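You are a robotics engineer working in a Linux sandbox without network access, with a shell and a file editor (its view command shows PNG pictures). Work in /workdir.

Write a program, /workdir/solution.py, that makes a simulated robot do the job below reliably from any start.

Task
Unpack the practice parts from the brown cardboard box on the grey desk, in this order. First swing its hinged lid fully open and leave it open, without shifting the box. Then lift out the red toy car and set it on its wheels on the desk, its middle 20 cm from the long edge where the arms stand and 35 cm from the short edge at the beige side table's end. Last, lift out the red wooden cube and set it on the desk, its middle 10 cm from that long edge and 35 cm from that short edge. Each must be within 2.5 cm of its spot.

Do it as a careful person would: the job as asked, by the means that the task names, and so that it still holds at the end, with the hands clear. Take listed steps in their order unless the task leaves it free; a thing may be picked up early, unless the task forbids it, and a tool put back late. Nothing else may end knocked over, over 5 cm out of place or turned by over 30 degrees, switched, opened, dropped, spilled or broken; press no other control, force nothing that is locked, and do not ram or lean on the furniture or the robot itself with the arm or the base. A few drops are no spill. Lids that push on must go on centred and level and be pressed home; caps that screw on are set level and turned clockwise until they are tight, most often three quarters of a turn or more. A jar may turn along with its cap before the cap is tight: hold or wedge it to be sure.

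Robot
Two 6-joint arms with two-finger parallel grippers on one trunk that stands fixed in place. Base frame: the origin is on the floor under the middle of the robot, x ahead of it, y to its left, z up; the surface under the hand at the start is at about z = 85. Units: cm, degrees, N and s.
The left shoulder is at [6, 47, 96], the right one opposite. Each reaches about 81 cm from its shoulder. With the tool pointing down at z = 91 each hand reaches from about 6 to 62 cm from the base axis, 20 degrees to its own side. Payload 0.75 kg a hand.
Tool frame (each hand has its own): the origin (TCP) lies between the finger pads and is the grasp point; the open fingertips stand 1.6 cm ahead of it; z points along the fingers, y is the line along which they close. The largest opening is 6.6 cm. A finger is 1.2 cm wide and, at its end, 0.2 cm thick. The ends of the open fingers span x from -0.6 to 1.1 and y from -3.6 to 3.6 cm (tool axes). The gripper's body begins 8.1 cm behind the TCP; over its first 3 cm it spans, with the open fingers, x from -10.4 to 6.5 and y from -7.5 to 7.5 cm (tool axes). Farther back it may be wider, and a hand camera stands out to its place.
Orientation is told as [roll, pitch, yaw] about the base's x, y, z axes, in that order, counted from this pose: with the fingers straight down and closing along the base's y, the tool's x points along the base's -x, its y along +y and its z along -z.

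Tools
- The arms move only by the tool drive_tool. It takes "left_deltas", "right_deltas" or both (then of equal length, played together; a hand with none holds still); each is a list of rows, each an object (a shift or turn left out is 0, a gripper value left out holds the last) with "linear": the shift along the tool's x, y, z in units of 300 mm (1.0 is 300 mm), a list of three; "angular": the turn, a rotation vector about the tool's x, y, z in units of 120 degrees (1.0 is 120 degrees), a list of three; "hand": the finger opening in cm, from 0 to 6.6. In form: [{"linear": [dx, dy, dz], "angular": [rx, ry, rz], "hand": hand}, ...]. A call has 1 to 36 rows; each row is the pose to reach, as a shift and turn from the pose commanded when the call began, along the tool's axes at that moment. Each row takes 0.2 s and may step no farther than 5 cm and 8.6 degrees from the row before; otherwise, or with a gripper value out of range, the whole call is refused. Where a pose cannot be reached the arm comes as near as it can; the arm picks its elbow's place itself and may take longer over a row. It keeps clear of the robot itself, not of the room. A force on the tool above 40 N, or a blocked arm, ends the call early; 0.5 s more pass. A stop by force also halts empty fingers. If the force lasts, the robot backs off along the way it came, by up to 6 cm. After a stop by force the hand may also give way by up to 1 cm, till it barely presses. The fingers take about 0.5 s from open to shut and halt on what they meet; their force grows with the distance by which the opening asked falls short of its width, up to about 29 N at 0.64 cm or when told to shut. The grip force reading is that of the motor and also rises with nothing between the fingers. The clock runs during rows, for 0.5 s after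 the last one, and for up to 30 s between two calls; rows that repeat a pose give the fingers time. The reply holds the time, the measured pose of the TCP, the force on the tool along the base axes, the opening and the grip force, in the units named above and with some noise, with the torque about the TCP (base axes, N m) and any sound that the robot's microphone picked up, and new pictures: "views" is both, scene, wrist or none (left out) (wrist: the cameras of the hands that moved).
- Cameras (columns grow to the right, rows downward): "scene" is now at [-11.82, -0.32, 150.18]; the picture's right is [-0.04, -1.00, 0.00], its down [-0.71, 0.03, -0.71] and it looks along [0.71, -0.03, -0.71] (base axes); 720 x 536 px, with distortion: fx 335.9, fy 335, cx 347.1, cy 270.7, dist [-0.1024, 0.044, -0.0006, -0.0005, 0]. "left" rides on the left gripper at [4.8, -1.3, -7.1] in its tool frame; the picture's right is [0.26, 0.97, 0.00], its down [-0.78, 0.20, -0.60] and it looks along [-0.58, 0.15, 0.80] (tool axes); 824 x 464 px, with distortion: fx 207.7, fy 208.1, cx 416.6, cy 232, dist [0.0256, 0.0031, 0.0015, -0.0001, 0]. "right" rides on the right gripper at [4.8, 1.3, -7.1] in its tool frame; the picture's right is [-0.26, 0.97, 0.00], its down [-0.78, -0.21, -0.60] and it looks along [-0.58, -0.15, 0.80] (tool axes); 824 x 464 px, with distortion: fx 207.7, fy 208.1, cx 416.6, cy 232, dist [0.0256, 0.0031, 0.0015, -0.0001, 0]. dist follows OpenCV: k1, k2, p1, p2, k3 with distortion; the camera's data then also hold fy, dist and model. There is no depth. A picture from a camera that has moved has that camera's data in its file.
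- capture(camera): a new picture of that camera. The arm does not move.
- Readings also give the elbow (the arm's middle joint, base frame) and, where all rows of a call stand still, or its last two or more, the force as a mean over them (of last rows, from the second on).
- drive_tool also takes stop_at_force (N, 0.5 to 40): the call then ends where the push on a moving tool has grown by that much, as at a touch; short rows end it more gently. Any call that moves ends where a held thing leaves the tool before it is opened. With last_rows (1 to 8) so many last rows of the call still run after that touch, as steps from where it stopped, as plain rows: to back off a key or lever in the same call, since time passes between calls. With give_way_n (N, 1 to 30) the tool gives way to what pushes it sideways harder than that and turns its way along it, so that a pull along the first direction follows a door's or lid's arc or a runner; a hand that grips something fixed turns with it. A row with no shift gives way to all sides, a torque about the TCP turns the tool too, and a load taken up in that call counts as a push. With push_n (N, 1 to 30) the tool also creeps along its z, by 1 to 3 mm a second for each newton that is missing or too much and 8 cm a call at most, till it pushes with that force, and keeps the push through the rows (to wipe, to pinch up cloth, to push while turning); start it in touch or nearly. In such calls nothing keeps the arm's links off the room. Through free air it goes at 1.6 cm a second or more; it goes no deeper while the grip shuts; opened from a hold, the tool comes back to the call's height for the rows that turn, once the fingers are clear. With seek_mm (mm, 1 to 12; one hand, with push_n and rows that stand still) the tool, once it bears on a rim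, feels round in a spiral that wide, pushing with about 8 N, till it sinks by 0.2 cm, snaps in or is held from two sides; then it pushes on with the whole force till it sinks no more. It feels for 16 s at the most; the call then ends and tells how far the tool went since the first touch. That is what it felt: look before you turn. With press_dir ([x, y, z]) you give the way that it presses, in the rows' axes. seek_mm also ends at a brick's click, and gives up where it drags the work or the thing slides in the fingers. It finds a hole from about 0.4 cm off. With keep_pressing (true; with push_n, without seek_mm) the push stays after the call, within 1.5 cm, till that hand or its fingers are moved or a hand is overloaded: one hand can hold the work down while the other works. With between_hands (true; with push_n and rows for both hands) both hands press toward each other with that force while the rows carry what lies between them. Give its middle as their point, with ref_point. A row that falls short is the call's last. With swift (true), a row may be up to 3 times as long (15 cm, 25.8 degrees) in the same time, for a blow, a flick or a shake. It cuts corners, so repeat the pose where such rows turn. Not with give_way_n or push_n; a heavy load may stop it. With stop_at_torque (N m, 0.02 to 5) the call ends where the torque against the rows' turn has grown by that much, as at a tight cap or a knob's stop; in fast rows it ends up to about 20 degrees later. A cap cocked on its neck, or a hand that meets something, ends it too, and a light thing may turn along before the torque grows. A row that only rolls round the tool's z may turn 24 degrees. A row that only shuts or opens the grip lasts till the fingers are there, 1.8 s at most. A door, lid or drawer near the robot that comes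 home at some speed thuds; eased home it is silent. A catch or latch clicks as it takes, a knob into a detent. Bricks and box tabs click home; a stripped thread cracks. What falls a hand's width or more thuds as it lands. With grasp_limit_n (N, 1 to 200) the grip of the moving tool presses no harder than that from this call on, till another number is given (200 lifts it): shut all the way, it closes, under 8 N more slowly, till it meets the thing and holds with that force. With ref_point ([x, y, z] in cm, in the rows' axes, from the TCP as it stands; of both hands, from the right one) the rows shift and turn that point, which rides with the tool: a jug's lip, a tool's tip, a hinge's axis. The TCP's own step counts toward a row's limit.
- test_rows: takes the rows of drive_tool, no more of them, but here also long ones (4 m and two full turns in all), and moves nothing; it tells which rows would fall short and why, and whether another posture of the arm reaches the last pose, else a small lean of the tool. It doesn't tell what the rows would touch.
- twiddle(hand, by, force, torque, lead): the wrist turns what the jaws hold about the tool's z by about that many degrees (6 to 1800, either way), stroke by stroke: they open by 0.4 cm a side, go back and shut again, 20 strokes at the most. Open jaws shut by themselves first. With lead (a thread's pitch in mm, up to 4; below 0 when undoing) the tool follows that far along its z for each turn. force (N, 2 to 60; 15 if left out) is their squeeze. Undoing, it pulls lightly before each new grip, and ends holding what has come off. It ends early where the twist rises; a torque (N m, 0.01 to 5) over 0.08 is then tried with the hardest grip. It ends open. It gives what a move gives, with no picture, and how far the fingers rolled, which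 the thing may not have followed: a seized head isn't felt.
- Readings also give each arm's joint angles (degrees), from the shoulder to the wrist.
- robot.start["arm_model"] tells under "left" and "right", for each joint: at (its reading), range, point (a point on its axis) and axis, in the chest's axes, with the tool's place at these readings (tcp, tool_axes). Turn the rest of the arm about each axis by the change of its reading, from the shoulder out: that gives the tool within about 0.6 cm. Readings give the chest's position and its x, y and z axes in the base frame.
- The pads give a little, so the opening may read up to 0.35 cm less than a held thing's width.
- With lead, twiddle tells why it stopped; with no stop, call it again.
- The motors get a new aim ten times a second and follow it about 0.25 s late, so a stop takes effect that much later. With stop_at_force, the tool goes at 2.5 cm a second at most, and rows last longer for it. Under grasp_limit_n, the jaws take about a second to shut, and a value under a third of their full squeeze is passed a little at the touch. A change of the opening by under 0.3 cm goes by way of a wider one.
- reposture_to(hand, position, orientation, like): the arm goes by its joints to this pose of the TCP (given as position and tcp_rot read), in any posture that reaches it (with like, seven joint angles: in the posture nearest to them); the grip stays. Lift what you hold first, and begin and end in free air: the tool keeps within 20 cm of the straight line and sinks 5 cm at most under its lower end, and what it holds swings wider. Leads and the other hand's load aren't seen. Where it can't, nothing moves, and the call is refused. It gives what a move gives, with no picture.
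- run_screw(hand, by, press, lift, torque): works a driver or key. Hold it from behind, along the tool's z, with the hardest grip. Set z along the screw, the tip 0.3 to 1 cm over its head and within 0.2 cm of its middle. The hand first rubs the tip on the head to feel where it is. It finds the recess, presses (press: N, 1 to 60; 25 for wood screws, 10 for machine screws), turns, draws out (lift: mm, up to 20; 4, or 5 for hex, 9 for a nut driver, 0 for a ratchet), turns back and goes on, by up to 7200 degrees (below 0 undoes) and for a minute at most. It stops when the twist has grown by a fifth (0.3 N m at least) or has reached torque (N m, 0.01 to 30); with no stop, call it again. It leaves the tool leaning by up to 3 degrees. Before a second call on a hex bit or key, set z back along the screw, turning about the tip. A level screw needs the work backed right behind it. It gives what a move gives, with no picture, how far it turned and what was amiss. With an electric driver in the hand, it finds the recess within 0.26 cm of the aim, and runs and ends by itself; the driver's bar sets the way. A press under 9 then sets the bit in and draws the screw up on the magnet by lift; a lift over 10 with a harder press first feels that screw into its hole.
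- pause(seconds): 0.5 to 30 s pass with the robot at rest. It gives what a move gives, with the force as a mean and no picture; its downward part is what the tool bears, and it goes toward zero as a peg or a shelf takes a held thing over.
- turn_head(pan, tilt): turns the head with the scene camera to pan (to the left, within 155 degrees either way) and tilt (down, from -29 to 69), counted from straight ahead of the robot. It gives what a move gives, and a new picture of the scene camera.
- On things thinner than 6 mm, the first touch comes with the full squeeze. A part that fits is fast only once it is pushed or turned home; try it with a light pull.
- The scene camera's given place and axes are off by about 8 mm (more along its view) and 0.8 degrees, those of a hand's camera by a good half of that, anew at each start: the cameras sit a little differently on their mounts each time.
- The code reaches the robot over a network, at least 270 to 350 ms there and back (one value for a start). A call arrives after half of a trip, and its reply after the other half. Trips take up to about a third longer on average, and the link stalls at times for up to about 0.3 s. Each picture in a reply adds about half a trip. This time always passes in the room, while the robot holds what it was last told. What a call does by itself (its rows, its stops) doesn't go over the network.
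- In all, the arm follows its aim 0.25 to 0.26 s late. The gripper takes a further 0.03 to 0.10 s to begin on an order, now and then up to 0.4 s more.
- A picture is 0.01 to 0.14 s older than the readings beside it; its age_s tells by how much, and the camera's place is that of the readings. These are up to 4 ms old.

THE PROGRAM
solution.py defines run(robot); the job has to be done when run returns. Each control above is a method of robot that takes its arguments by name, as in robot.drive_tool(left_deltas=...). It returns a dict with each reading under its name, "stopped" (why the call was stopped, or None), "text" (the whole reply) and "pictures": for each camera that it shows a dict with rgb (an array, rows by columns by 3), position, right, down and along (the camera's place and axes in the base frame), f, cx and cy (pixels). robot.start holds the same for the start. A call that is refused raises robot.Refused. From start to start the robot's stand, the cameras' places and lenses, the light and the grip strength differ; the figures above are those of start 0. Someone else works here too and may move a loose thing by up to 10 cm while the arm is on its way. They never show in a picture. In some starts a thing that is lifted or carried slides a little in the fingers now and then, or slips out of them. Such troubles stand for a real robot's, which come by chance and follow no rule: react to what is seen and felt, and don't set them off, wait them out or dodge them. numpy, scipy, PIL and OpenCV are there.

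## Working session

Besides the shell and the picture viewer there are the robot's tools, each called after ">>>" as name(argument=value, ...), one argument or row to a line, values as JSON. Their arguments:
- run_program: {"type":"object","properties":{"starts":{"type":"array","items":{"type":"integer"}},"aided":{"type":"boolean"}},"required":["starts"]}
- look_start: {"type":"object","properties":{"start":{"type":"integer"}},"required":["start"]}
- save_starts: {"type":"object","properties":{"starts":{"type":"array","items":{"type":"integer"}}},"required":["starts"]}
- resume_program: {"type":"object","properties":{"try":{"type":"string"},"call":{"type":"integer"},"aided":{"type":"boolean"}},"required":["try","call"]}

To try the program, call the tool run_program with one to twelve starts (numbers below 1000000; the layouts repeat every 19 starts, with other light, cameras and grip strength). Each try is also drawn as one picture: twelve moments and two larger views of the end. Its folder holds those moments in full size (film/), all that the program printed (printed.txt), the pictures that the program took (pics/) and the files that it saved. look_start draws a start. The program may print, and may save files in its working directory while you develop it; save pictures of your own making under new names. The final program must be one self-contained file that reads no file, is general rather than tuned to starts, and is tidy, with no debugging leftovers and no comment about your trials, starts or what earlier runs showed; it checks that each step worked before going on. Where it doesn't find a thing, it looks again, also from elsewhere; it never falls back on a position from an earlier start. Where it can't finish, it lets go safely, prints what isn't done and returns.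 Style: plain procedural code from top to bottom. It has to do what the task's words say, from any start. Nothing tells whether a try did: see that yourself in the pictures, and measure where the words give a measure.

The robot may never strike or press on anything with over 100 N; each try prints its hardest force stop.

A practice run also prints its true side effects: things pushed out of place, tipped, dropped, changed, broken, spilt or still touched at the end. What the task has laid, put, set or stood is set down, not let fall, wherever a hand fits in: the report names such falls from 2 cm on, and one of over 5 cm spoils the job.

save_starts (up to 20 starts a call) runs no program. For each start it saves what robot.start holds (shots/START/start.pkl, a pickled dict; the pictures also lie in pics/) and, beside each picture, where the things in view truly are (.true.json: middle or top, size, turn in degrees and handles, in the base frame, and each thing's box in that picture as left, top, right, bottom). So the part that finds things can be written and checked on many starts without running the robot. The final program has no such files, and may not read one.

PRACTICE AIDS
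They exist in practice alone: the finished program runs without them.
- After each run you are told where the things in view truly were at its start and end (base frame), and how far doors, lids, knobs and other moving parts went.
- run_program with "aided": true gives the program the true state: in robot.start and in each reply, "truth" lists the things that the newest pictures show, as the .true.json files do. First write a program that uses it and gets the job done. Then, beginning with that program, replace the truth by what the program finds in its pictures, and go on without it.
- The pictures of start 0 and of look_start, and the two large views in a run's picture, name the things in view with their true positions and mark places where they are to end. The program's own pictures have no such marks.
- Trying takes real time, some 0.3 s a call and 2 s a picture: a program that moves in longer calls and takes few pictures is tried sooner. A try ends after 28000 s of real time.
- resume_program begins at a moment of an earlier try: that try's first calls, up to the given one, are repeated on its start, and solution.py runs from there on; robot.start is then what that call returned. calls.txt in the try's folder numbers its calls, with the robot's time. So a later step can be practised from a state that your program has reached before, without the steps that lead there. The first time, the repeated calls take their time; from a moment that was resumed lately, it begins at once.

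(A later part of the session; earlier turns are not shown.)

View /workdir/pics/z.png

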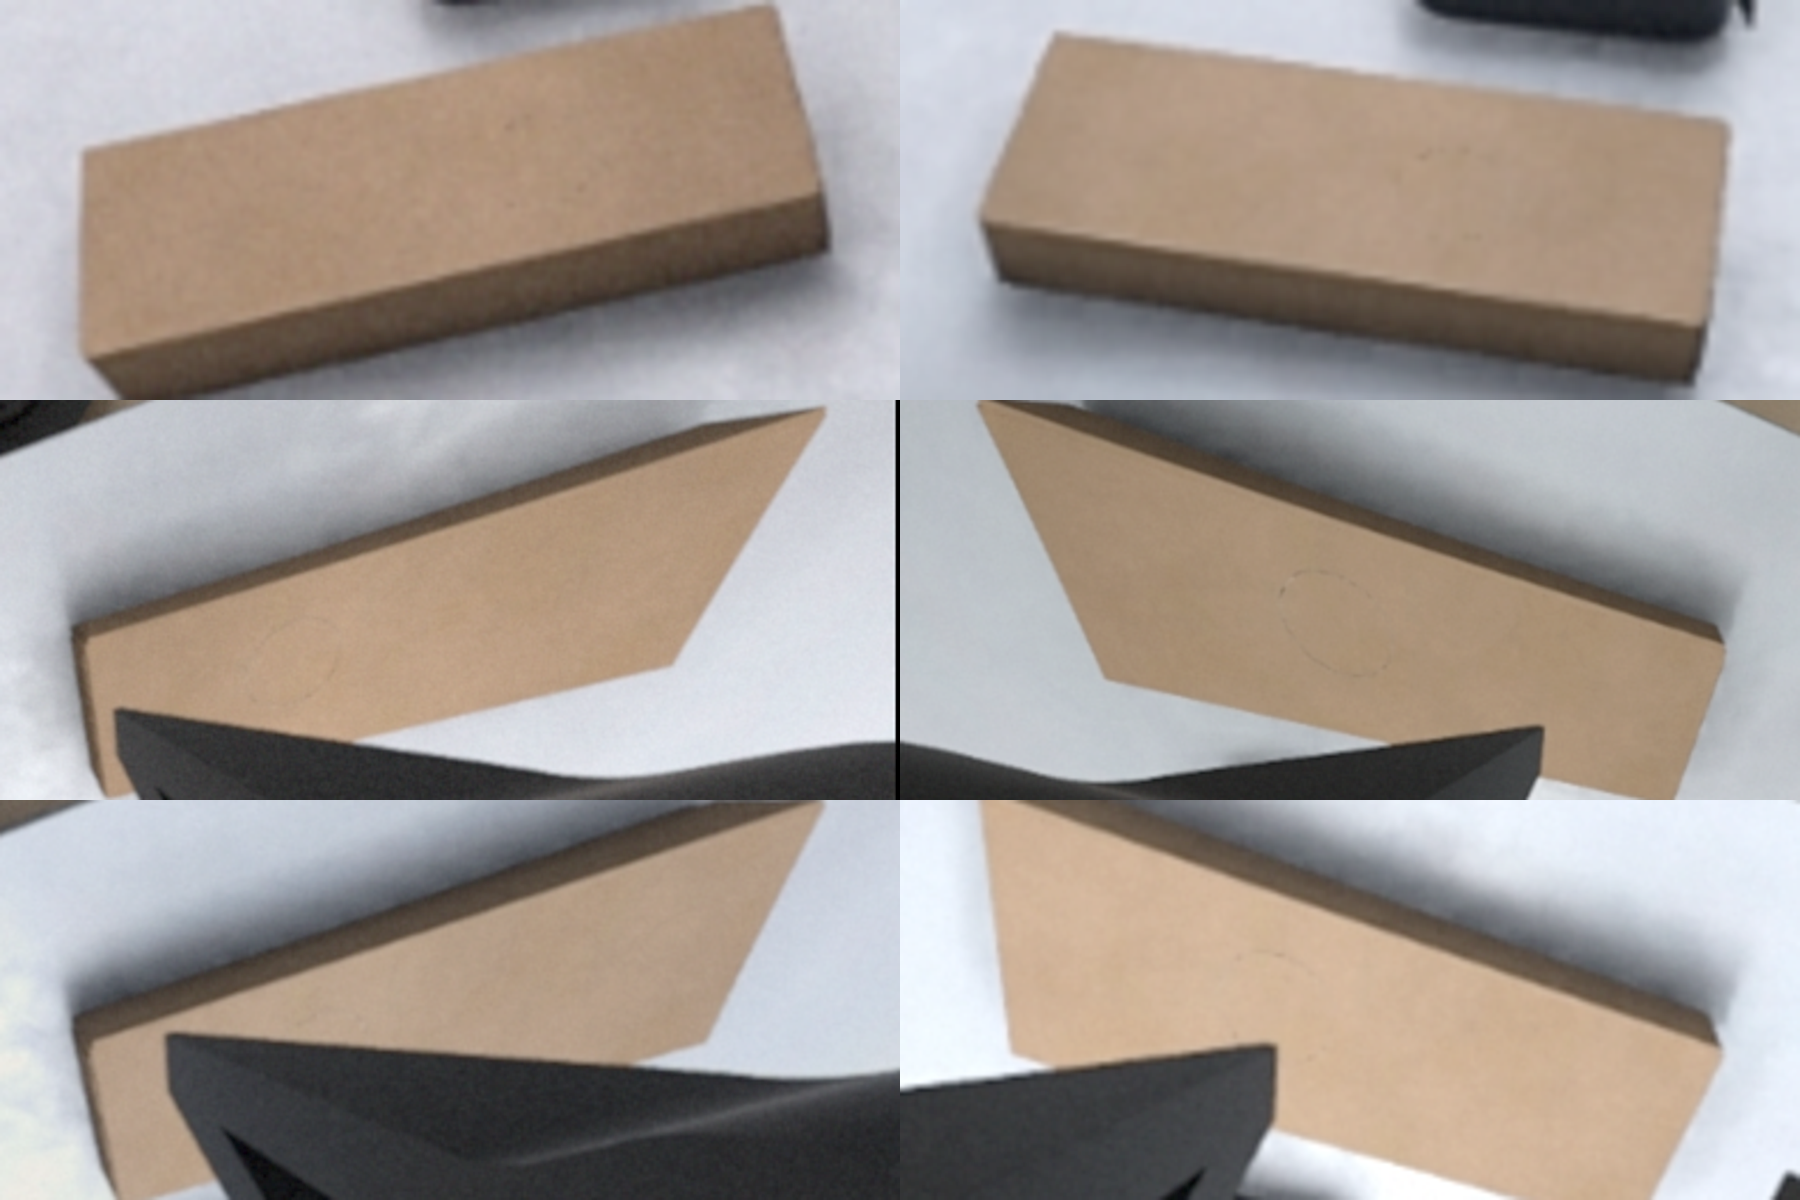

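```bash
mkdir -p /workdir/dev; cd /workdir; cat > dev/lib0.py <<'EOF'
import numpy as np, cv2, pickle, time
from scipy.spatial.transform import Rotation as Rot
R0=np.diag([-1.,1,-1])
S={}
def rmat(rpy): return Rot.from_euler('xyz',rpy,degrees=True).as_matrix()@R0
def rpy(R): return Rot.from_matrix(R@R0).as_euler('xyz',degrees=True)
def pose(h):
    r=S['r']; return np.array(r[h+'_position'],float), rmat(r[h+'_tcp_rot'])
def show(tag=''):
    r=S['r']
    for h in S.get('hands',['left','right']):
        print(tag,h,'t',r['t'],r[h+'_position'],r[h+'_tcp_rot'],'F',r[h+'_ft_force'],'w',r[h+'_gripper_width'],r[h+'_grasp_force'],'q',r[h+'_joint angles'],r['stopped'])
    for t in r.get('truth',[]) or []:
        if 'key' in t['name'] or 'desk' in t['name'] or 'pendant' in t['name']: continue
        print('     ',{k:v for k,v in t.items() if k in('name','centre','now','yaw','size','tilt')})
def path(robot,h,pts,hand=None,step=2.5,astep=6,hold=0,**kw):
    p0,Ra=pose(h); rows=[]; pp,Rp=p0,Ra
    for p,R in pts:
        p=np.array(p,float); rv=Rot.from_matrix(Rp.T@R).as_rotvec()
        n=int(max(1,np.ceil(np.linalg.norm(p-pp)/step),np.ceil(np.degrees(np.linalg.norm(rv))/astep)))
        for i in range(1,n+1):
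            q=pp+(p-pp)*i/n; Q=Rp@Rot.from_rotvec(rv*i/n).as_matrix()
            row={'linear':(Ra.T@(q-p0)/30).tolist(),'angular':(np.degrees(Rot.from_matrix(Ra.T@Q).as_rotvec())/120).tolist()}
            if hand is not None: row['hand']=hand
            rows.append(row)
        pp,Rp=p,R
    rows+= [rows[-1]]*hold
    S['r']=robot.drive_tool(**{h+'_deltas':rows},**kw)
    return S['r']
def move(robot,h,p,R,**kw): return path(robot,h,[(p,R)],**kw)
def dump(name):
    pickle.dump(S['r'],open(name+'.pkl','wb'))
EOF
cat dev/lib0.py > solution.py; cat >> solution.py <<'EOF'
def run(robot):
    S['r']=robot.start; S['hands']=['left']
    print(robot.start.keys())
    move(robot,'right',[30,-25,108],rmat([0,0,0]))
    move(robot,'left',[27,22,100],rmat([0,0,0]),hand=6.6); show()
    move(robot,'left',[27,22,91],rmat([0,-15,0]),views='both'); show(); print(S['r']['text'])
    move(robot,'left',[31,29,89],rmat([0,-30,0]),views='both'); show()
    move(robot,'left',[30,36,92],rmat([0,0,0])); show()
    move(robot,'left',[36,35,89],rmat([0,-25,-90]),views='both'); show()
    move(robot,'left',[34,33,88],rmat([0,-35,-70]),views='both'); show()
    move(robot,'left',[44,35,89],rmat([0,-25,-90]),views='both'); show()
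EOF
```

```text
(no output)
```

>>> run_program(
  starts=[0],
  aided=true,
)

```text
start 0: the program ran to its end; ended at 18 s after 8 calls; force stops 0; side effects: none; picture: runs/002_start0/film.png
truly, at the start (base frame, cm): mailer box lid middle [39.4, 15.0, 89.3], turned to -0.0 degrees (shut 0.0, open 150.0); grey desk front strip top [38.5, 25.0, 85.0], turned -90.0 degrees; cardboard mailer box middle [40.5, 15.0, 87.2], turned -90.0 degrees; pendant reset key middle [65.2, 6.6, 89.7], slid to -0.0 (shut 0.0, open 0.2)
truly, at the end (base frame, cm): mailer box lid middle [39.4, 15.0, 89.3], turned to -0.0 degrees (shut 0.0, open 150.0); grey desk front strip top [38.5, 25.0, 85.0], turned -90.0 degrees; cardboard mailer box middle [40.5, 15.0, 87.2], turned -90.0 degrees; pendant reset key middle [65.2, 6.6, 89.7], slid to -0.0 (shut 0.0, open 0.2); board eraser middle [61.0, 66.5, 86.5], turned -6.0 degrees; teach pendant middle [69.9, 8.7, 88.1], turned -89.0 degrees; laptop space bar middle [84.9, 38.8, 87.5], slid to -0.0 (shut 0.0, open 0.2); black laptop middle [87.4, 37.8, 86.2], turned -89.0 degrees; mug middle [75.5, 65.0, 89.7], turned 110.0 degrees; pendant teach switch middle [82.6, 15.8, 90.9], turned to 0.0 degrees (shut 0.0, open 70.0)
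truly, parts that move: mailer box lid turns from 0 (shut) to 150 (open) degrees: -0 at the start, -0 to -0 on the way, -0 at the end; pendant reset key slides from 0 (shut) to 2 (open) mm: -0 at the start, -0 to -0 on the way, -0 at the end; laptop space bar slides from 0 (shut) to 2 (open) mm: -0 at the start, -0 to -0 on the way, -0 at the end; pendant teach switch turns from 0 (shut) to 70 (open) degrees: 0 at the start, 0 to 0 on the way, 0 at the end
]
chest axes: [[1.0, 0.0, 0.0], [0.0, 1.0, 0.0], [0.0, 0.0, 1.0]]
head pan, tilt: [-2.1, 44.9]
 left t 7.8 [30.73, 28.9, 88.18] [0.9, -29.2, -0.7] F [7.2, -11.7, -2.9] w 6.61 0.1 q [50.7, -7.2, 0.0, 141.4, -42.7, 34.5, 83.6] None
      {'name': 'mailer box lid', 'centre': [39.4, 15.0, 89.3], 'now': -0.0}
      {'name': 'cardboard mailer box', 'centre': [40.5, 15.0, 87.2], 'size': [29.6, 10.4, 4.5], 'yaw': -90.0, 'tilt': 0}
 left t 10.0 [29.87, 36.13, 91.88] [-0.5, -0.4, -0.2] F [-6.9, 2.1, -7.0] w 6.61 0.0 q [24.2, -11.4, 0.0, 130.8, 0.4, 60.1, 23.7] None
      {'name': 'mailer box lid', 'centre': [39.4, 15.0, 89.3], 'now': -0.0}
      {'name': 'cardboard mailer box', 'centre': [40.5, 15.0, 87.2], 'size': [29.6, 10.4, 4.5], 'yaw': -90.0, 'tilt': 0}
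      {'name': 'board eraser', 'centre': [61.0, 66.5, 86.5], 'size': [12.5, 4.8, 3.0], 'yaw': -6.0, 'tilt': 0}
 left t 14.0 [35.93, 35.05, 89.33] [0.2, -25.1, -89.9] F [-12.2, 0.0, -0.6] w 6.61 0.0 q [6.6, 0.9, 0.0, 127.1, 31.7, 53.1, -102.9] None
      {'name': 'mailer box lid', 'centre': [39.4, 15.0, 89.3], 'now': -0.0}
      {'name': 'cardboard mailer box', 'centre': [40.5, 15.0, 87.2], 'size': [29.6, 10.4, 4.5], 'yaw': -90.0, 'tilt': 0}
      {'name': 'board eraser', 'centre': [61.0, 66.5, 86.5], 'size': [12.5, 4.8, 3.0], 'yaw': -6.0, 'tilt': 0}
 left t 16.0 [34.3, 33.06, 87.66] [-1.1, -34.6, -69.6] F [13.4, 0.3, -3.9] w 6.61 0.2 q [7.3, -2.5, 0.0, 139.9, 53.7, 39.3, -104.6] None
      {'name': 'mailer box lid', 'centre': [39.4, 15.0, 89.3], 'now': -0.0}
      {'name': 'cardboard mailer box', 'centre': [40.5, 15.0, 87.2], 'size': [29.6, 10.4, 4.5], 'yaw': -90.0, 'tilt': 0}
      {'name': 'board eraser', 'centre': [61.0, 66.5, 86.5], 'size': [12.5, 4.8, 3.0], 'yaw': -6.0, 'tilt': 0}
 left t 17.9 [43.53, 34.82, 89.43] [1.0, -25.6, -90.0] F [-14.3, 1.3, -1.6] w 6.61 0.0 q [5.5, 12.6, 0.0, 110.9, 30.6, 56.9, -101.5] None
      {'name': 'mailer box lid', 'centre': [39.4, 15.0, 89.3], 'now': -0.0}
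      {'name': 'cardboard mailer box', 'centre': [40.5, 15.0, 87.2], 'size': [29.6, 10.4, 4.5], 'yaw': -90.0, 'tilt': 0}
      {'name': 'board eraser', 'centre': [61.0, 66.5, 86.5], 'size': [12.5, 4.8, 3.0], 'yaw': -6.0, 'tilt': 0}
      {'name': 'laptop space bar', 'centre': [84.9, 38.8, 87.5], 'now': -0.0}
      {'name': 'black laptop', 'centre': [87.4, 37.8, 86.2], 'size': [35.5, 26.7, 2.4], 'yaw': -89.0, 'tilt': 0}
      {'name': 'mug', 'centre': [75.5, 65.0, 89.7], 'size': [11.6, 7.8, 9.5], 'yaw': 110.0, 'tilt': 0}
```

```bash
cd /workdir; ls -R runs/002_start0; head -40 runs/002_start0/printed.txt; cat runs/002_start0/calls.txt; cat > dev/mont.py <<'EOF'
import sys
from PIL import Image
fs=sys.argv[2:]
ims=[Image.open(f).convert('RGB') for f in fs]
w=max(i.width for i in ims);h=max(i.height for i in ims)
c=2 if len(ims)<=6 else 3
M=Image.new('RGB',(w*c,h*((len(ims)+c-1)//c)))
for j,im in enumerate(ims): M.paste(im,(w*(j%c),h*(j//c)))
M.save(sys.argv[1])
EOF
python3 dev/mont.py pics/z.png runs/002_start0/pics/*left.png
```

```text
runs/002_start0:
calls.txt
film
film.png
pics
printed.txt
solution.py

runs/002_start0/film:
00_0s.png
01_6s.png
02_6s.png
03_8s.png
04_8s.png
05_14s.png
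06_14s.png
07_16s.png
08_16s.png
09_18s.png
10_18s.png
11_18s.png

runs/002_start0/pics:
000_left.json
000_left.png
000_right.json
000_right.png
000_scene.json
000_scene.png
003_left.json
003_left.png
003_scene.json
003_scene.png
004_left.json
004_left.png
004_scene.json
004_scene.png
006_left.json
006_left.png
006_scene.json
006_scene.png
007_left.json
007_left.png
007_scene.json
007_scene.png
008_left.json
008_left.png
008_scene.json
008_scene.png
dict_keys(['stopped', 'text', 't', 'left_position', 'left_tcp_rot', 'left_ft_force', 'left_torque', 'left_gripper_width', 'left_grasp_force', 'left_joint angles', 'left_elbow', 'right_position', 'right_tcp_rot', 'right_ft_force', 'right_torque', 'right_gripper_width', 'right_grasp_force', 'right_joint angles', 'right_elbow', 'chest position', 'chest axes', 'head pan, tilt', 'truth', 'pictures', 'arm_model'])
 left t 4.2 [27.15, 21.97, 99.62] [1.0, 0.6, 0.0] F [10.6, -11.8, 3.5] w 6.61 0.1 q [49.9, -3.8, 0.0, 106.8, -0.1, 78.2, 49.9] None
      {'name': 'mailer box lid', 'centre': [39.4, 15.0, 89.3], 'now': -0.0}
      {'name': 'cardboard mailer box', 'centre': [40.5, 15.0, 87.2], 'size': [29.6, 10.4, 4.5], 'yaw': -90.0, 'tilt': 0}
 left t 5.8 [27.18, 21.81, 92.05] [-1.4, -16.0, 0.7] F [1.6, -0.9, 7.1] w 6.61 0.0 q [57.7, -4.7, 0.0, 125.1, -16.5, 51.1, 67.6] None
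      {'name': 'mailer box lid', 'centre': [39.4, 15.0, 89.3], 'now': -0.0}
      {'name': 'cardboard mailer box', 'centre': [40.5, 15.0, 87.2], 'size': [29.6, 10.4, 4.5], 'yaw': -90.0, 'tilt': 0}
t: 5.8
left_position: [27.18, 21.81, 92.05]
left_tcp_rot: [-1.4, -16.0, 0.7]
left_ft_force: [1.6, -0.9, 7.1]
left_torque: [0.26, 0.23, 0.11]
left_gripper_width: 6.61
left_grasp_force: 0.0
left_joint angles: [57.7, -4.7, 0.0, 125.1, -16.5, 51.1, 67.6]
left_elbow: [7.91, 44.11, 126.4]
right_position: [30.05, -24.89, 107.61]
right_tcp_rot: [-0.2, 0.7, 0.0]
right_ft_force: [9.5, 9.8, 5.3]
right_torque: [-0.28, 0.16, 0.01]
right_gripper_width: 6.61
right_grasp_force: 0.0
right_joint angles: [42.4, -5.8, 0.0, 93.6, 0.3, 92.8, 42.4]
right_elbow: [8.21, -45.0, 126.4]
left joints allow a turn about the tool's z of: [240.0, -100.0]
chest position: [0.01, -0.01, 96.0]
chest axes: [[1.0, 0.0, 0.0], [0.0, 1.0, 0.0], [0.0, 0.0, 1.0]]
head pan, tilt: [-2.1, 44.9]
 left t 7.8 [30.73, 28.9, 88.18] [0.9, -29.2, -0.7] F [7.2, -11.7, -2.9] w 6.61 0.1 q [50.7, -7.2, 0.0, 141.4, -42.7, 34.5, 83.6] None
      {'name': 'mailer box lid', 'centre': [39.4, 15.0, 89.3], 'now': -0.0}
      {'name': 'cardboard mailer box', 'centre': [40.5, 15.0, 87.2], 'size': [29.6, 10.4, 4.5], 'yaw': -90.0, 'tilt': 0}
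 left t 10.0 [29.87, 36.13, 91.88] [-0.5, -0.4, -0.2] F [-6.9, 2.1, -7.0] w 6.61 0.0 q [24.2, -11.4, 0.0, 130.8, 0.4, 60.1, 23.7] None
      {'name': 'mailer box lid', 'centre': [39.4, 15.0, 89.3], 'now': -0.0}
      {'name': 'cardboard mailer box', 'centre': [40.5, 15.0, 87.2], 'size': [29.6, 10.4, 4.5], 'yaw': -90.0, 'tilt': 0}
      {'name': 'board eraser', 'centre': [61.0, 66.5, 86.5], 'size': [12.5, 4.8, 3.0], 'yaw': -6.0, 'tilt': 0}
 left t 14.0 [35.93, 35.05, 89.33] [0.2, -25.1, -89.9] F [-12.2, 0.0, -0.6] w 6.61 0.0 q [6.6, 0.9, 0.0, 127.1, 31.7, 53.1, -102.9] None
      {'name': 'mailer box lid', 'centre': [39.4, 15.0, 89.3], 'now': -0.0}
      {'name': 'cardboard mailer box', 'centre': [40.5, 15.0, 87.2], 'size': [29.6, 10.4, 4.5], 'yaw': -90.0, 'tilt': 0}
      {'name': 'board eraser', 'centre': [61.0, 66.5, 86.5], 'size': [12.5, 4.8, 3.0], 'yaw': -6.0, 'tilt': 0}
 left t 16.0 [34.3, 33.06, 87.66] [-1.1, -34.6, -69.6] F [13.4, 0.3, -3.9] w 6.61 0.2 q [7.3, -2.5, 0.0, 139.9, 53.7, 39.3, -104.6] None
1 2.3 s drive_tool
2 4.2 s drive_tool
3 5.8 s drive_tool
4 7.8 s drive_tool
5 10.0 s drive_tool
6 14.0 s drive_tool
7 16.0 s drive_tool
8 17.9 s drive_tool
```

View /workdir/pics/z.png

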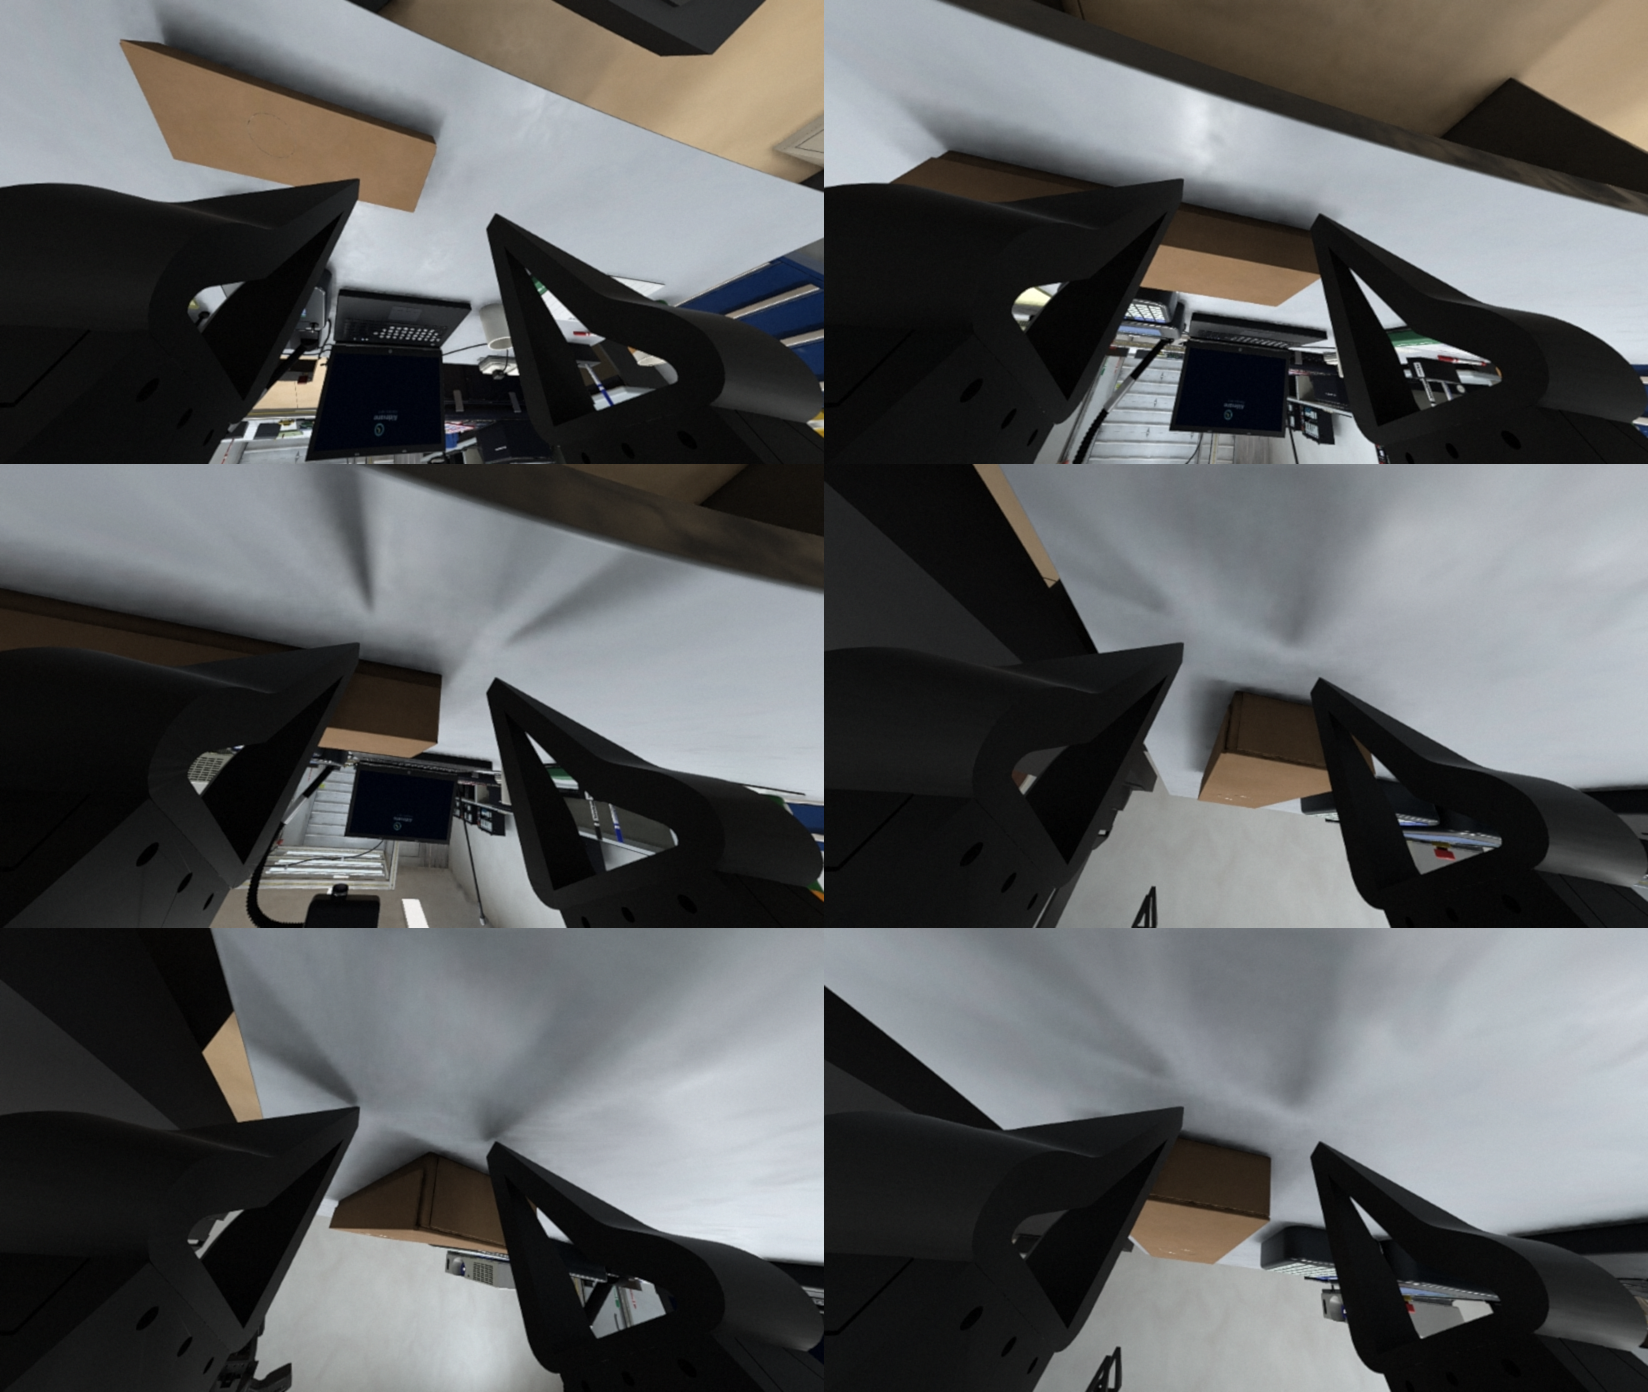

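```bash
cd /workdir; python3 -c "
from PIL import Image
M=Image.new('RGB',(1600,1200))
for j,(f,b) in enumerate([('004',(290,160,490,310)),('006',(350,200,550,350)),('007',(320,200,520,350)),('003',(310,170,510,320))]):
    im=Image.open(f'runs/002_start0/pics/{f}_left.png').crop(b).resize((800,600),Image.BICUBIC).rotate(180)
    im=im.point(lambda v:int(min(255,320*(v/255)**0.6)))
    M.paste(im,(800*(j%2),600*(j//2)))
M.save('pics/z.png')
"
```

```text
(no output)
```

View /workdir/pics/z.png

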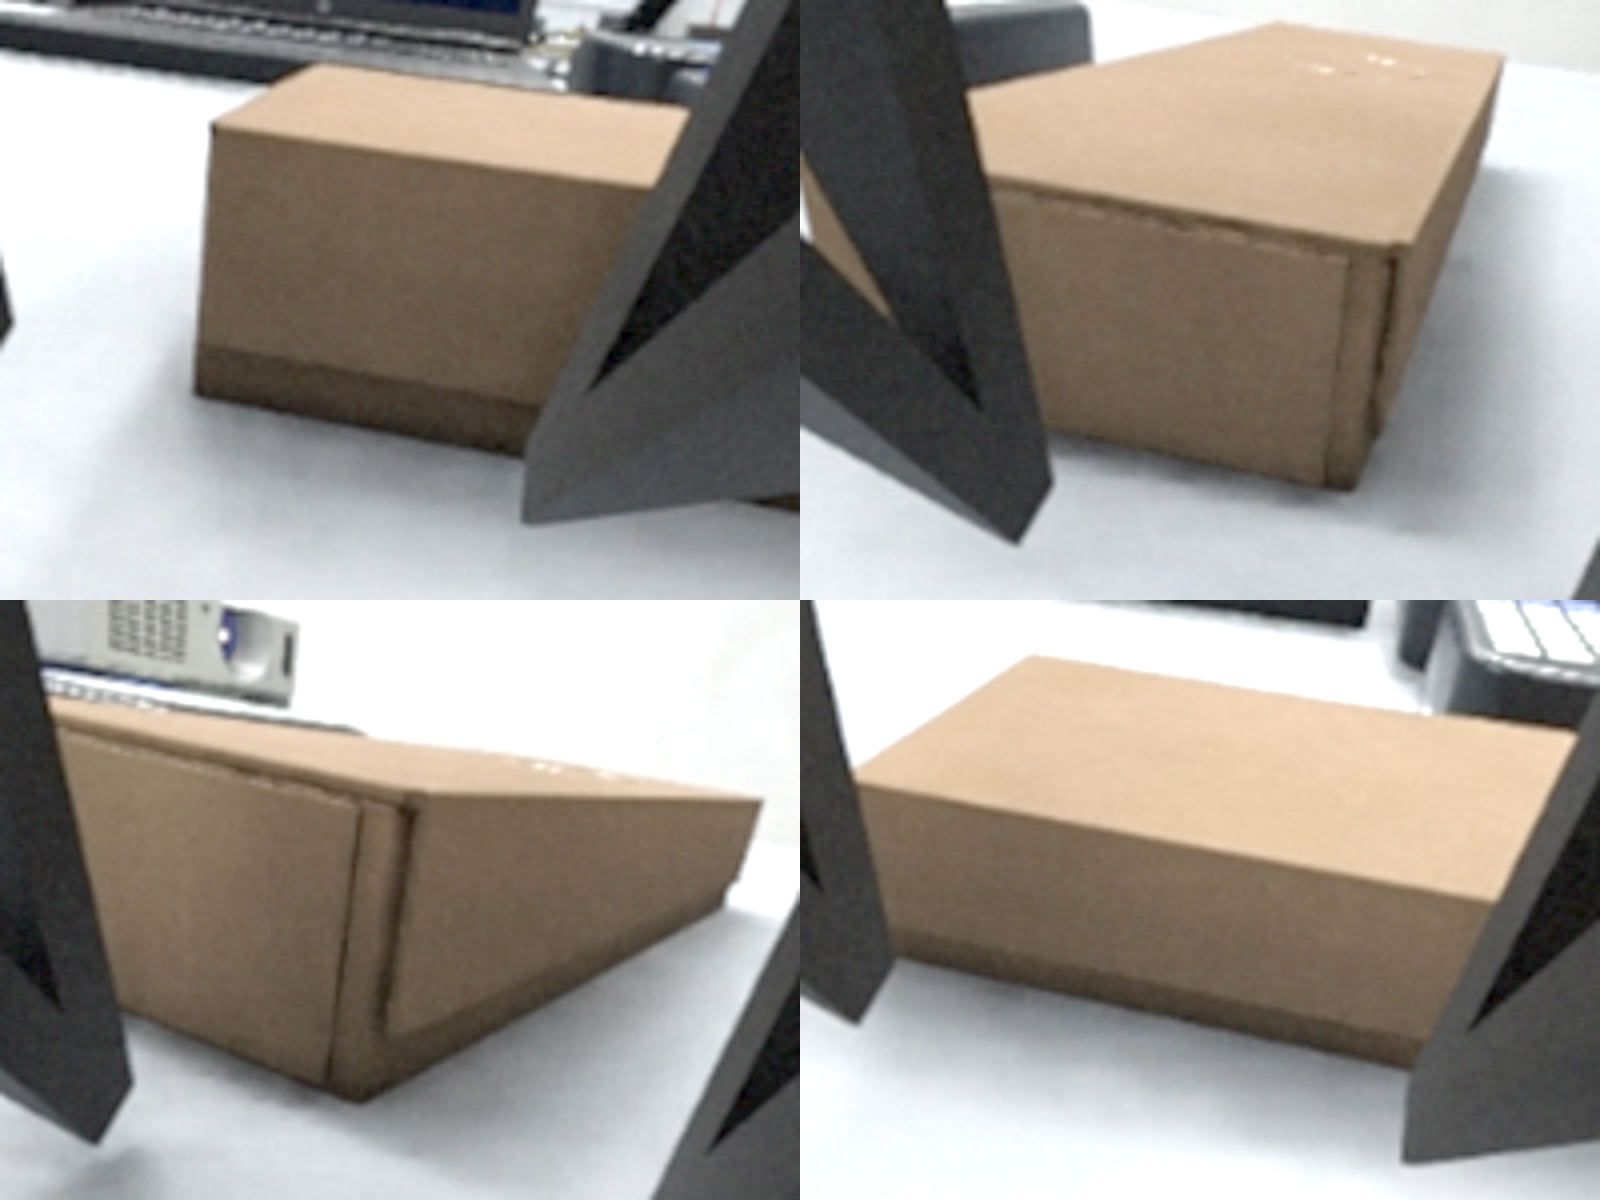

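View /workdir/runs/002_start0/film.png

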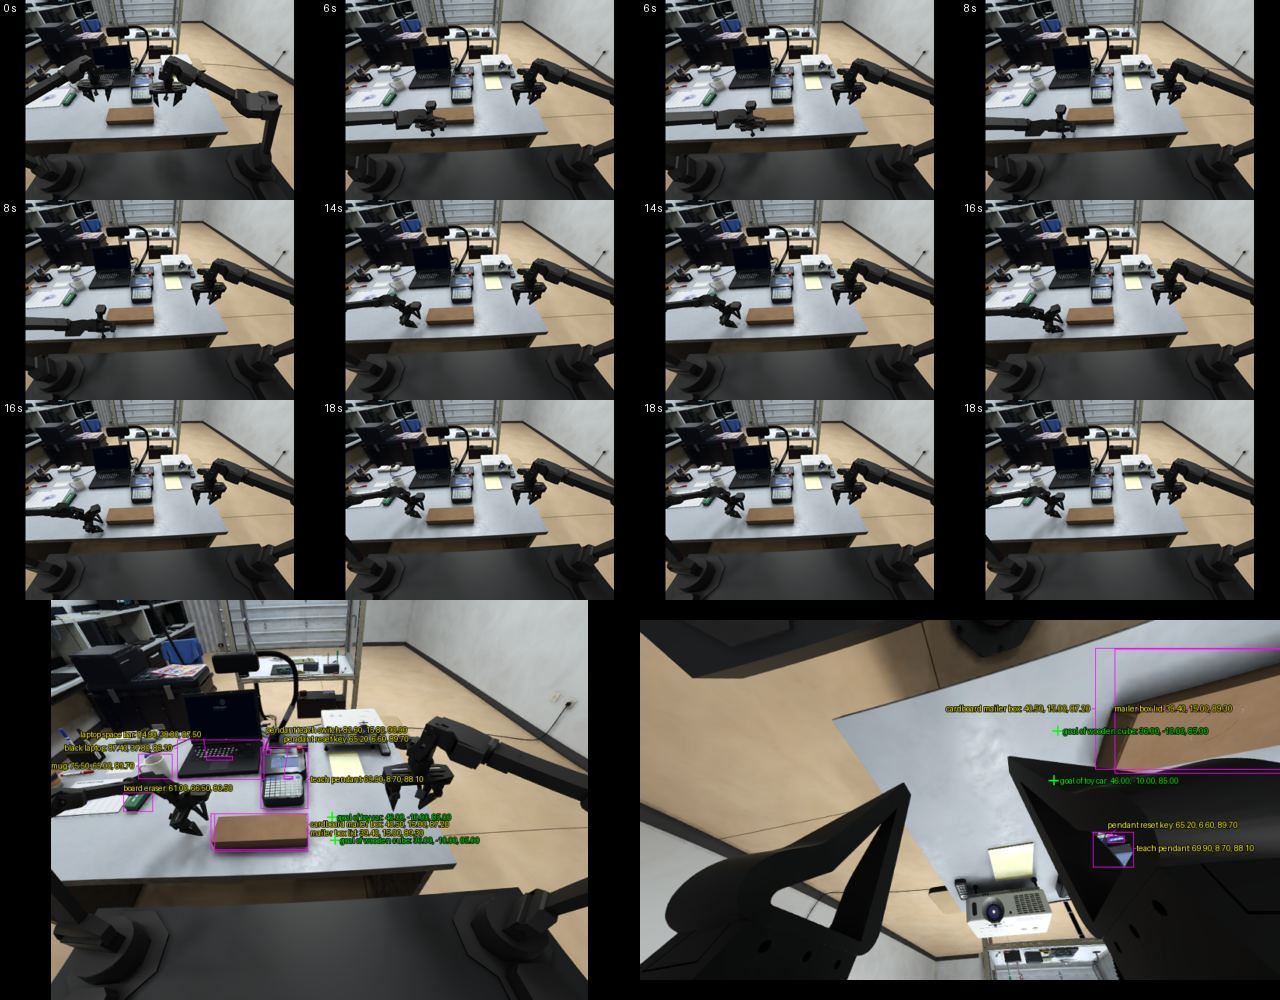

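```bash
cd /workdir; cat >> dev/lib0.py <<'EOF'
def settle(robot,h,p,R,n=3,tol=0.1,**kw):
    for i in range(n):
        q,Q=pose(h)
        if np.linalg.norm(q-p)<tol: break
        move(robot,h,p,R,**kw)
def hookR(th,s=1,yaw=0):
    th=np.radians(th); z=np.array([np.cos(th),0,-np.sin(th)]); y=s*np.array([np.sin(th),0,np.cos(th)])
    return Rot.from_euler('z',yaw,degrees=True).as_matrix()@np.column_stack([np.cross(y,z),y,z])
def test(robot,h,p,R):
    p0,Ra=pose(h)
    row={'linear':(Ra.T@(np.array(p)-p0)/30).tolist(),'angular':(np.degrees(Rot.from_matrix(Ra.T@R).as_rotvec())/120).tolist()}
    return robot.test_rows(**{h+'_deltas':[row]})
EOF
cat dev/lib0.py > solution.py; cat >> solution.py <<'EOF'
def run(robot):
    S['r']=robot.start; S['hands']=['left']
    move(robot,'right',[30,-25,108],rmat([0,0,0]))
    for s in (1,-1):
        for x in (27,32):
            r=test(robot,'left',[x,15,90],hookR(35,s)); print(s,x,r['text'])
    s=-1
    R=hookR(35,s); tip=np.array([0,-3.3*s,1.6])
    move(robot,'left',[30,18,102],R); show()
    def T(x,z): return np.array([x,15,z])-R@tip
    move(robot,'left',T(31,92),R,views='both'); show()
    move(robot,'left',T(32,87),R); show()
    settle(robot,'left',T(32,87),R); show()
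    move(robot,'left',T(32,87),R,views='both'); show()
    for z in np.arange(86.5,84,-0.4):
        move(robot,'left',T(32,z),R); p,Q=pose('left'); print(z,p+Q@tip,S['r']['left_ft_force'])
        if (p+Q@tip)[2]>z+0.7: break
    move(robot,'left',*pose('left'),views='both'); show()
EOF
```

```text
(no output)
```

>>> run_program(
  starts=[0],
  aided=true,
)

```text
start 0: the program ran to its end; ended at 17 s after 14 calls; force stops 0; side effects: none; picture: runs/003_start0/film.png
truly, at the start (base frame, cm): mailer box lid middle [39.4, 15.0, 89.3], turned to -0.0 degrees (shut 0.0, open 150.0); grey desk front strip top [38.5, 25.0, 85.0], turned -90.0 degrees; cardboard mailer box middle [40.5, 15.0, 87.2], turned -90.0 degrees; pendant reset key middle [65.2, 6.6, 89.7], slid to -0.0 (shut 0.0, open 0.2)
truly, at the end (base frame, cm): mailer box lid middle [39.4, 15.0, 89.3], turned to -0.0 degrees (shut 0.0, open 150.0); grey desk front strip top [38.5, 25.0, 85.0], turned -90.0 degrees; cardboard mailer box middle [40.5, 15.0, 87.2], turned -90.0 degrees; pendant reset key middle [65.2, 6.6, 89.7], slid to -0.0 (shut 0.0, open 0.2); teach pendant middle [69.9, 8.7, 88.1], turned -89.0 degrees
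truly, parts that move: mailer box lid turns from 0 (shut) to 150 (open) degrees: -0 at the start, -0 to -0 on the way, -0 at the end; pendant reset key slides from 0 (shut) to 2 (open) mm: -0 at the start, -0 to -0 on the way, -0 at the end
1 27 every row is in reach
1 32 every row is in reach
-1 27 left hand would fall short: row 1 (row 1: joint 6 at its end (1 is at the shoulder); short by 5.6 cm and 24.0 degrees; another posture of the arm reaches the last pose)
-1 32 left hand would fall short: row 1 (row 1: joint 6 at its end (1 is at the shoulder); short by 4.9 cm and 22.0 degrees; another posture of the arm reaches the last pose)
 left t 7.9 [30.4, 18.91, 103.4] [-49.8, -4.5, 80.0] F [2.2, 1.3, 3.9] w 6.61 0.1 q [70.8, -11.6, 0.0, 121.8, -54.7, 57.9, 174.4] None
      {'name': 'mailer box lid', 'centre': [39.4, 15.0, 89.3], 'now': -0.0}
      {'name': 'cardboard mailer box', 'centre': [40.5, 15.0, 87.2], 'size': [29.6, 10.4, 4.5], 'yaw': -90.0, 'tilt': 0}
 left t 8.9 [30.42, 18.9, 103.22] [-49.8, -4.7, 79.9] F [-0.2, 3.3, 2.8] w 6.61 0.0 q [70.8, -11.4, 0.0, 121.8, -54.8, 57.9, 174.4] None
      {'name': 'mailer box lid', 'centre': [39.4, 15.0, 89.3], 'now': -0.0}
      {'name': 'cardboard mailer box', 'centre': [40.5, 15.0, 87.2], 'size': [29.6, 10.4, 4.5], 'yaw': -90.0, 'tilt': 0}
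 left t 10.4 [30.53, 18.9, 103.1] [-49.7, -5.0, 80.0] F [-3.1, 3.4, 3.3] w 6.61 0.0 q [70.7, -11.1, 0.0, 121.8, -54.8, 57.8, 174.4] None
      {'name': 'mailer box lid', 'centre': [39.4, 15.0, 89.3], 'now': -0.0}
      {'name': 'cardboard mailer box', 'centre': [40.5, 15.0, 87.2], 'size': [29.6, 10.4, 4.5], 'yaw': -90.0, 'tilt': 0}
 left t 13.5 [30.75, 18.81, 102.4] [-49.0, -5.5, 80.2] F [-4.7, 9.0, 0.2] w 6.61 0.0 q [70.1, -10.0, 0.0, 121.8, -54.6, 57.4, 174.4] None
      {'name': 'mailer box lid', 'centre': [39.4, 15.0, 89.3], 'now': -0.0}
      {'name': 'cardboard mailer box', 'centre': [40.5, 15.0, 87.2], 'size': [29.6, 10.4, 4.5], 'yaw': -90.0, 'tilt': 0}
 left t 14.6 [30.88, 18.8, 102.27] [-48.8, -5.3, 80.2] F [-5.4, 9.1, -1.4] w 6.61 0.0 q [69.8, -9.8, 0.0, 121.7, -54.4, 56.9, 174.4] None
      {'name': 'mailer box lid', 'centre': [39.4, 15.0, 89.3], 'now': -0.0}
      {'name': 'cardboard mailer box', 'centre': [40.5, 15.0, 87.2], 'size': [29.6, 10.4, 4.5], 'yaw': -90.0, 'tilt': 0}
86.5 [30.06279421 19.21184819 98.63937506] [-3.8, 7.2, 0.2]
 left t 17.0 [30.98, 18.71, 102.17] [-48.7, -5.2, 80.2] F [-4.3, 6.8, 0.5] w 6.61 0.0 q [69.6, -9.6, 0.0, 121.6, -54.4, 56.6, 174.4] None
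      {'name': 'mailer box lid', 'centre': [39.4, 15.0, 89.3], 'now': -0.0}
      {'name': 'cardboard mailer box', 'centre': [40.5, 15.0, 87.2], 'size': [29.6, 10.4, 4.5], 'yaw': -90.0, 'tilt': 0}
```

```bash
cd /workdir; cat dev/lib0.py > solution.py; cat >> solution.py <<'EOF'
def run(robot):
    S['r']=robot.start; S['hands']=['left']
    move(robot,'right',[30,-25,108],rmat([0,0,0]))
    s=1
    R=hookR(35,s); tip=np.array([0,-3.3*s,1.6])
    move(robot,'left',[30,18,102],R); show()
    def T(x,z): return np.array([x,15,z])-R@tip
    def tp(): p,Q=pose('left'); return np.round(p+Q@tip,2)
    move(robot,'left',T(31,92),R,views='both'); print(tp())
    move(robot,'left',T(32,87),R); print(tp())
    settle(robot,'left',T(32,87),R); print(tp())
    move(robot,'left',T(32,87),R,views='both'); show()
    for z in np.arange(86.5,84,-0.4):
        move(robot,'left',T(32,z),R); print(z,tp(),S['r']['left_ft_force'],S['r']['left_tcp_rot'])
        if tp()[2]>z+0.7: break
    move(robot,'left',*pose('left'),views='both'); show()
EOF
```

```text
(no output)
```

>>> run_program(
  starts=[0],
)

```text
start 0: the program ran to its end; ended at 22 s after 14 calls; force stops 0; side effects: none; picture: runs/004_start0/film.png
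truly, at the start (base frame, cm): mailer box lid middle [39.4, 15.0, 89.3], turned to -0.0 degrees (shut 0.0, open 150.0); grey desk front strip top [38.5, 25.0, 85.0], turned -90.0 degrees; cardboard mailer box middle [40.5, 15.0, 87.2], turned -90.0 degrees; pendant reset key middle [65.2, 6.6, 89.7], slid to -0.0 (shut 0.0, open 0.2)
truly, at the end (base frame, cm): mailer box lid middle [39.4, 15.0, 89.3], turned to -0.0 degrees (shut 0.0, open 150.0); grey desk front strip top [38.5, 25.0, 85.0], turned -90.0 degrees; cardboard mailer box middle [40.5, 15.0, 87.2], turned -90.0 degrees; pendant reset key middle [65.2, 6.6, 89.7], slid to -0.0 (shut 0.0, open 0.2); teach pendant middle [69.9, 8.7, 88.1], turned -89.0 degrees
truly, parts that move: mailer box lid turns from 0 (shut) to 150 (open) degrees: -0 at the start, -0 to -0 on the way, -0 at the end; pendant reset key slides from 0 (shut) to 2 (open) mm: -0 at the start, -0 to -0 on the way, -0 at the end
 left t 6.8 [30.06, 18.01, 101.54] [54.7, 0.7, -89.3] F [3.6, -15.0, 0.1] w 6.61 0.1 q [75.2, -4.7, 0.0, 121.0, -61.4, 64.7, 14.5] None
[30.94 15.24 92.66]
[32.06 14.4  87.53]
[32.02 14.96 86.91]
 left t 12.4 [32.62, 15.07, 90.44] [55.0, 0.2, -90.0] F [-1.2, -0.7, 3.0] w 6.61 0.1 q [72.2, 13.9, 0.0, 122.7, -74.6, 54.1, 35.6] None
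86.5 [32.02 15.16 86.61] [-1.2, 0.6, 5.3] [54.8, 0.4, -89.8]
86.1 [32.08 14.93 86.21] [0.7, -3.5, 6.8] [55.1, -0.5, -89.9]
85.69999999999999 [32.07 15.02 85.67] [0.0, -3.9, 6.4] [55.0, 0.2, -90.2]
85.29999999999998 [31.98 15.06 85.22] [1.2, 0.0, 5.2] [54.8, 0.1, -89.9]
84.89999999999998 [32.05 14.95 85.02] [2.0, -4.2, 6.8] [55.1, -0.2, -90.0]
84.49999999999997 [31.98 14.95 84.63] [-0.5, 1.3, 9.2] [55.2, -0.2, -90.1]
84.09999999999997 [31.97 14.95 84.55] [-6.2, 4.1, 16.7] [55.4, 0.2, -90.4]
 left t 21.5 [32.52, 14.93, 88.16] [55.5, 0.2, -90.4] F [-7.5, 5.0, 16.4] w 6.46 0.1 q [72.5, 17.5, 0.0, 123.6, -78.3, 53.3, 41.2] None
```

```bash
cd /workdir; ls runs/004_start0/pics; python3 dev/mont.py pics/z.png runs/004_start0/pics/0{03,07,14}_left.png runs/004_start0/pics/014_scene.png
```

```text
000_left.json
000_left.png
000_right.json
000_right.png
000_scene.json
000_scene.png
004_left.json
004_left.png
004_scene.json
004_scene.png
007_left.json
007_left.png
007_scene.json
007_scene.png
016_left.json
016_left.png
016_scene.json
016_scene.pngTraceback (most recent call last):
  File "/workdir/dev/mont.py", line 4, in <module>
    ims=[Image.open(f).convert('RGB') for f in fs]
         ~~~~~~~~~~^^^
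    fp = builtins.open(filename, "rb")
FileNotFoundError: [Errno 2] No such file or directory: 'runs/004_start0/pics/003_left.png'
```

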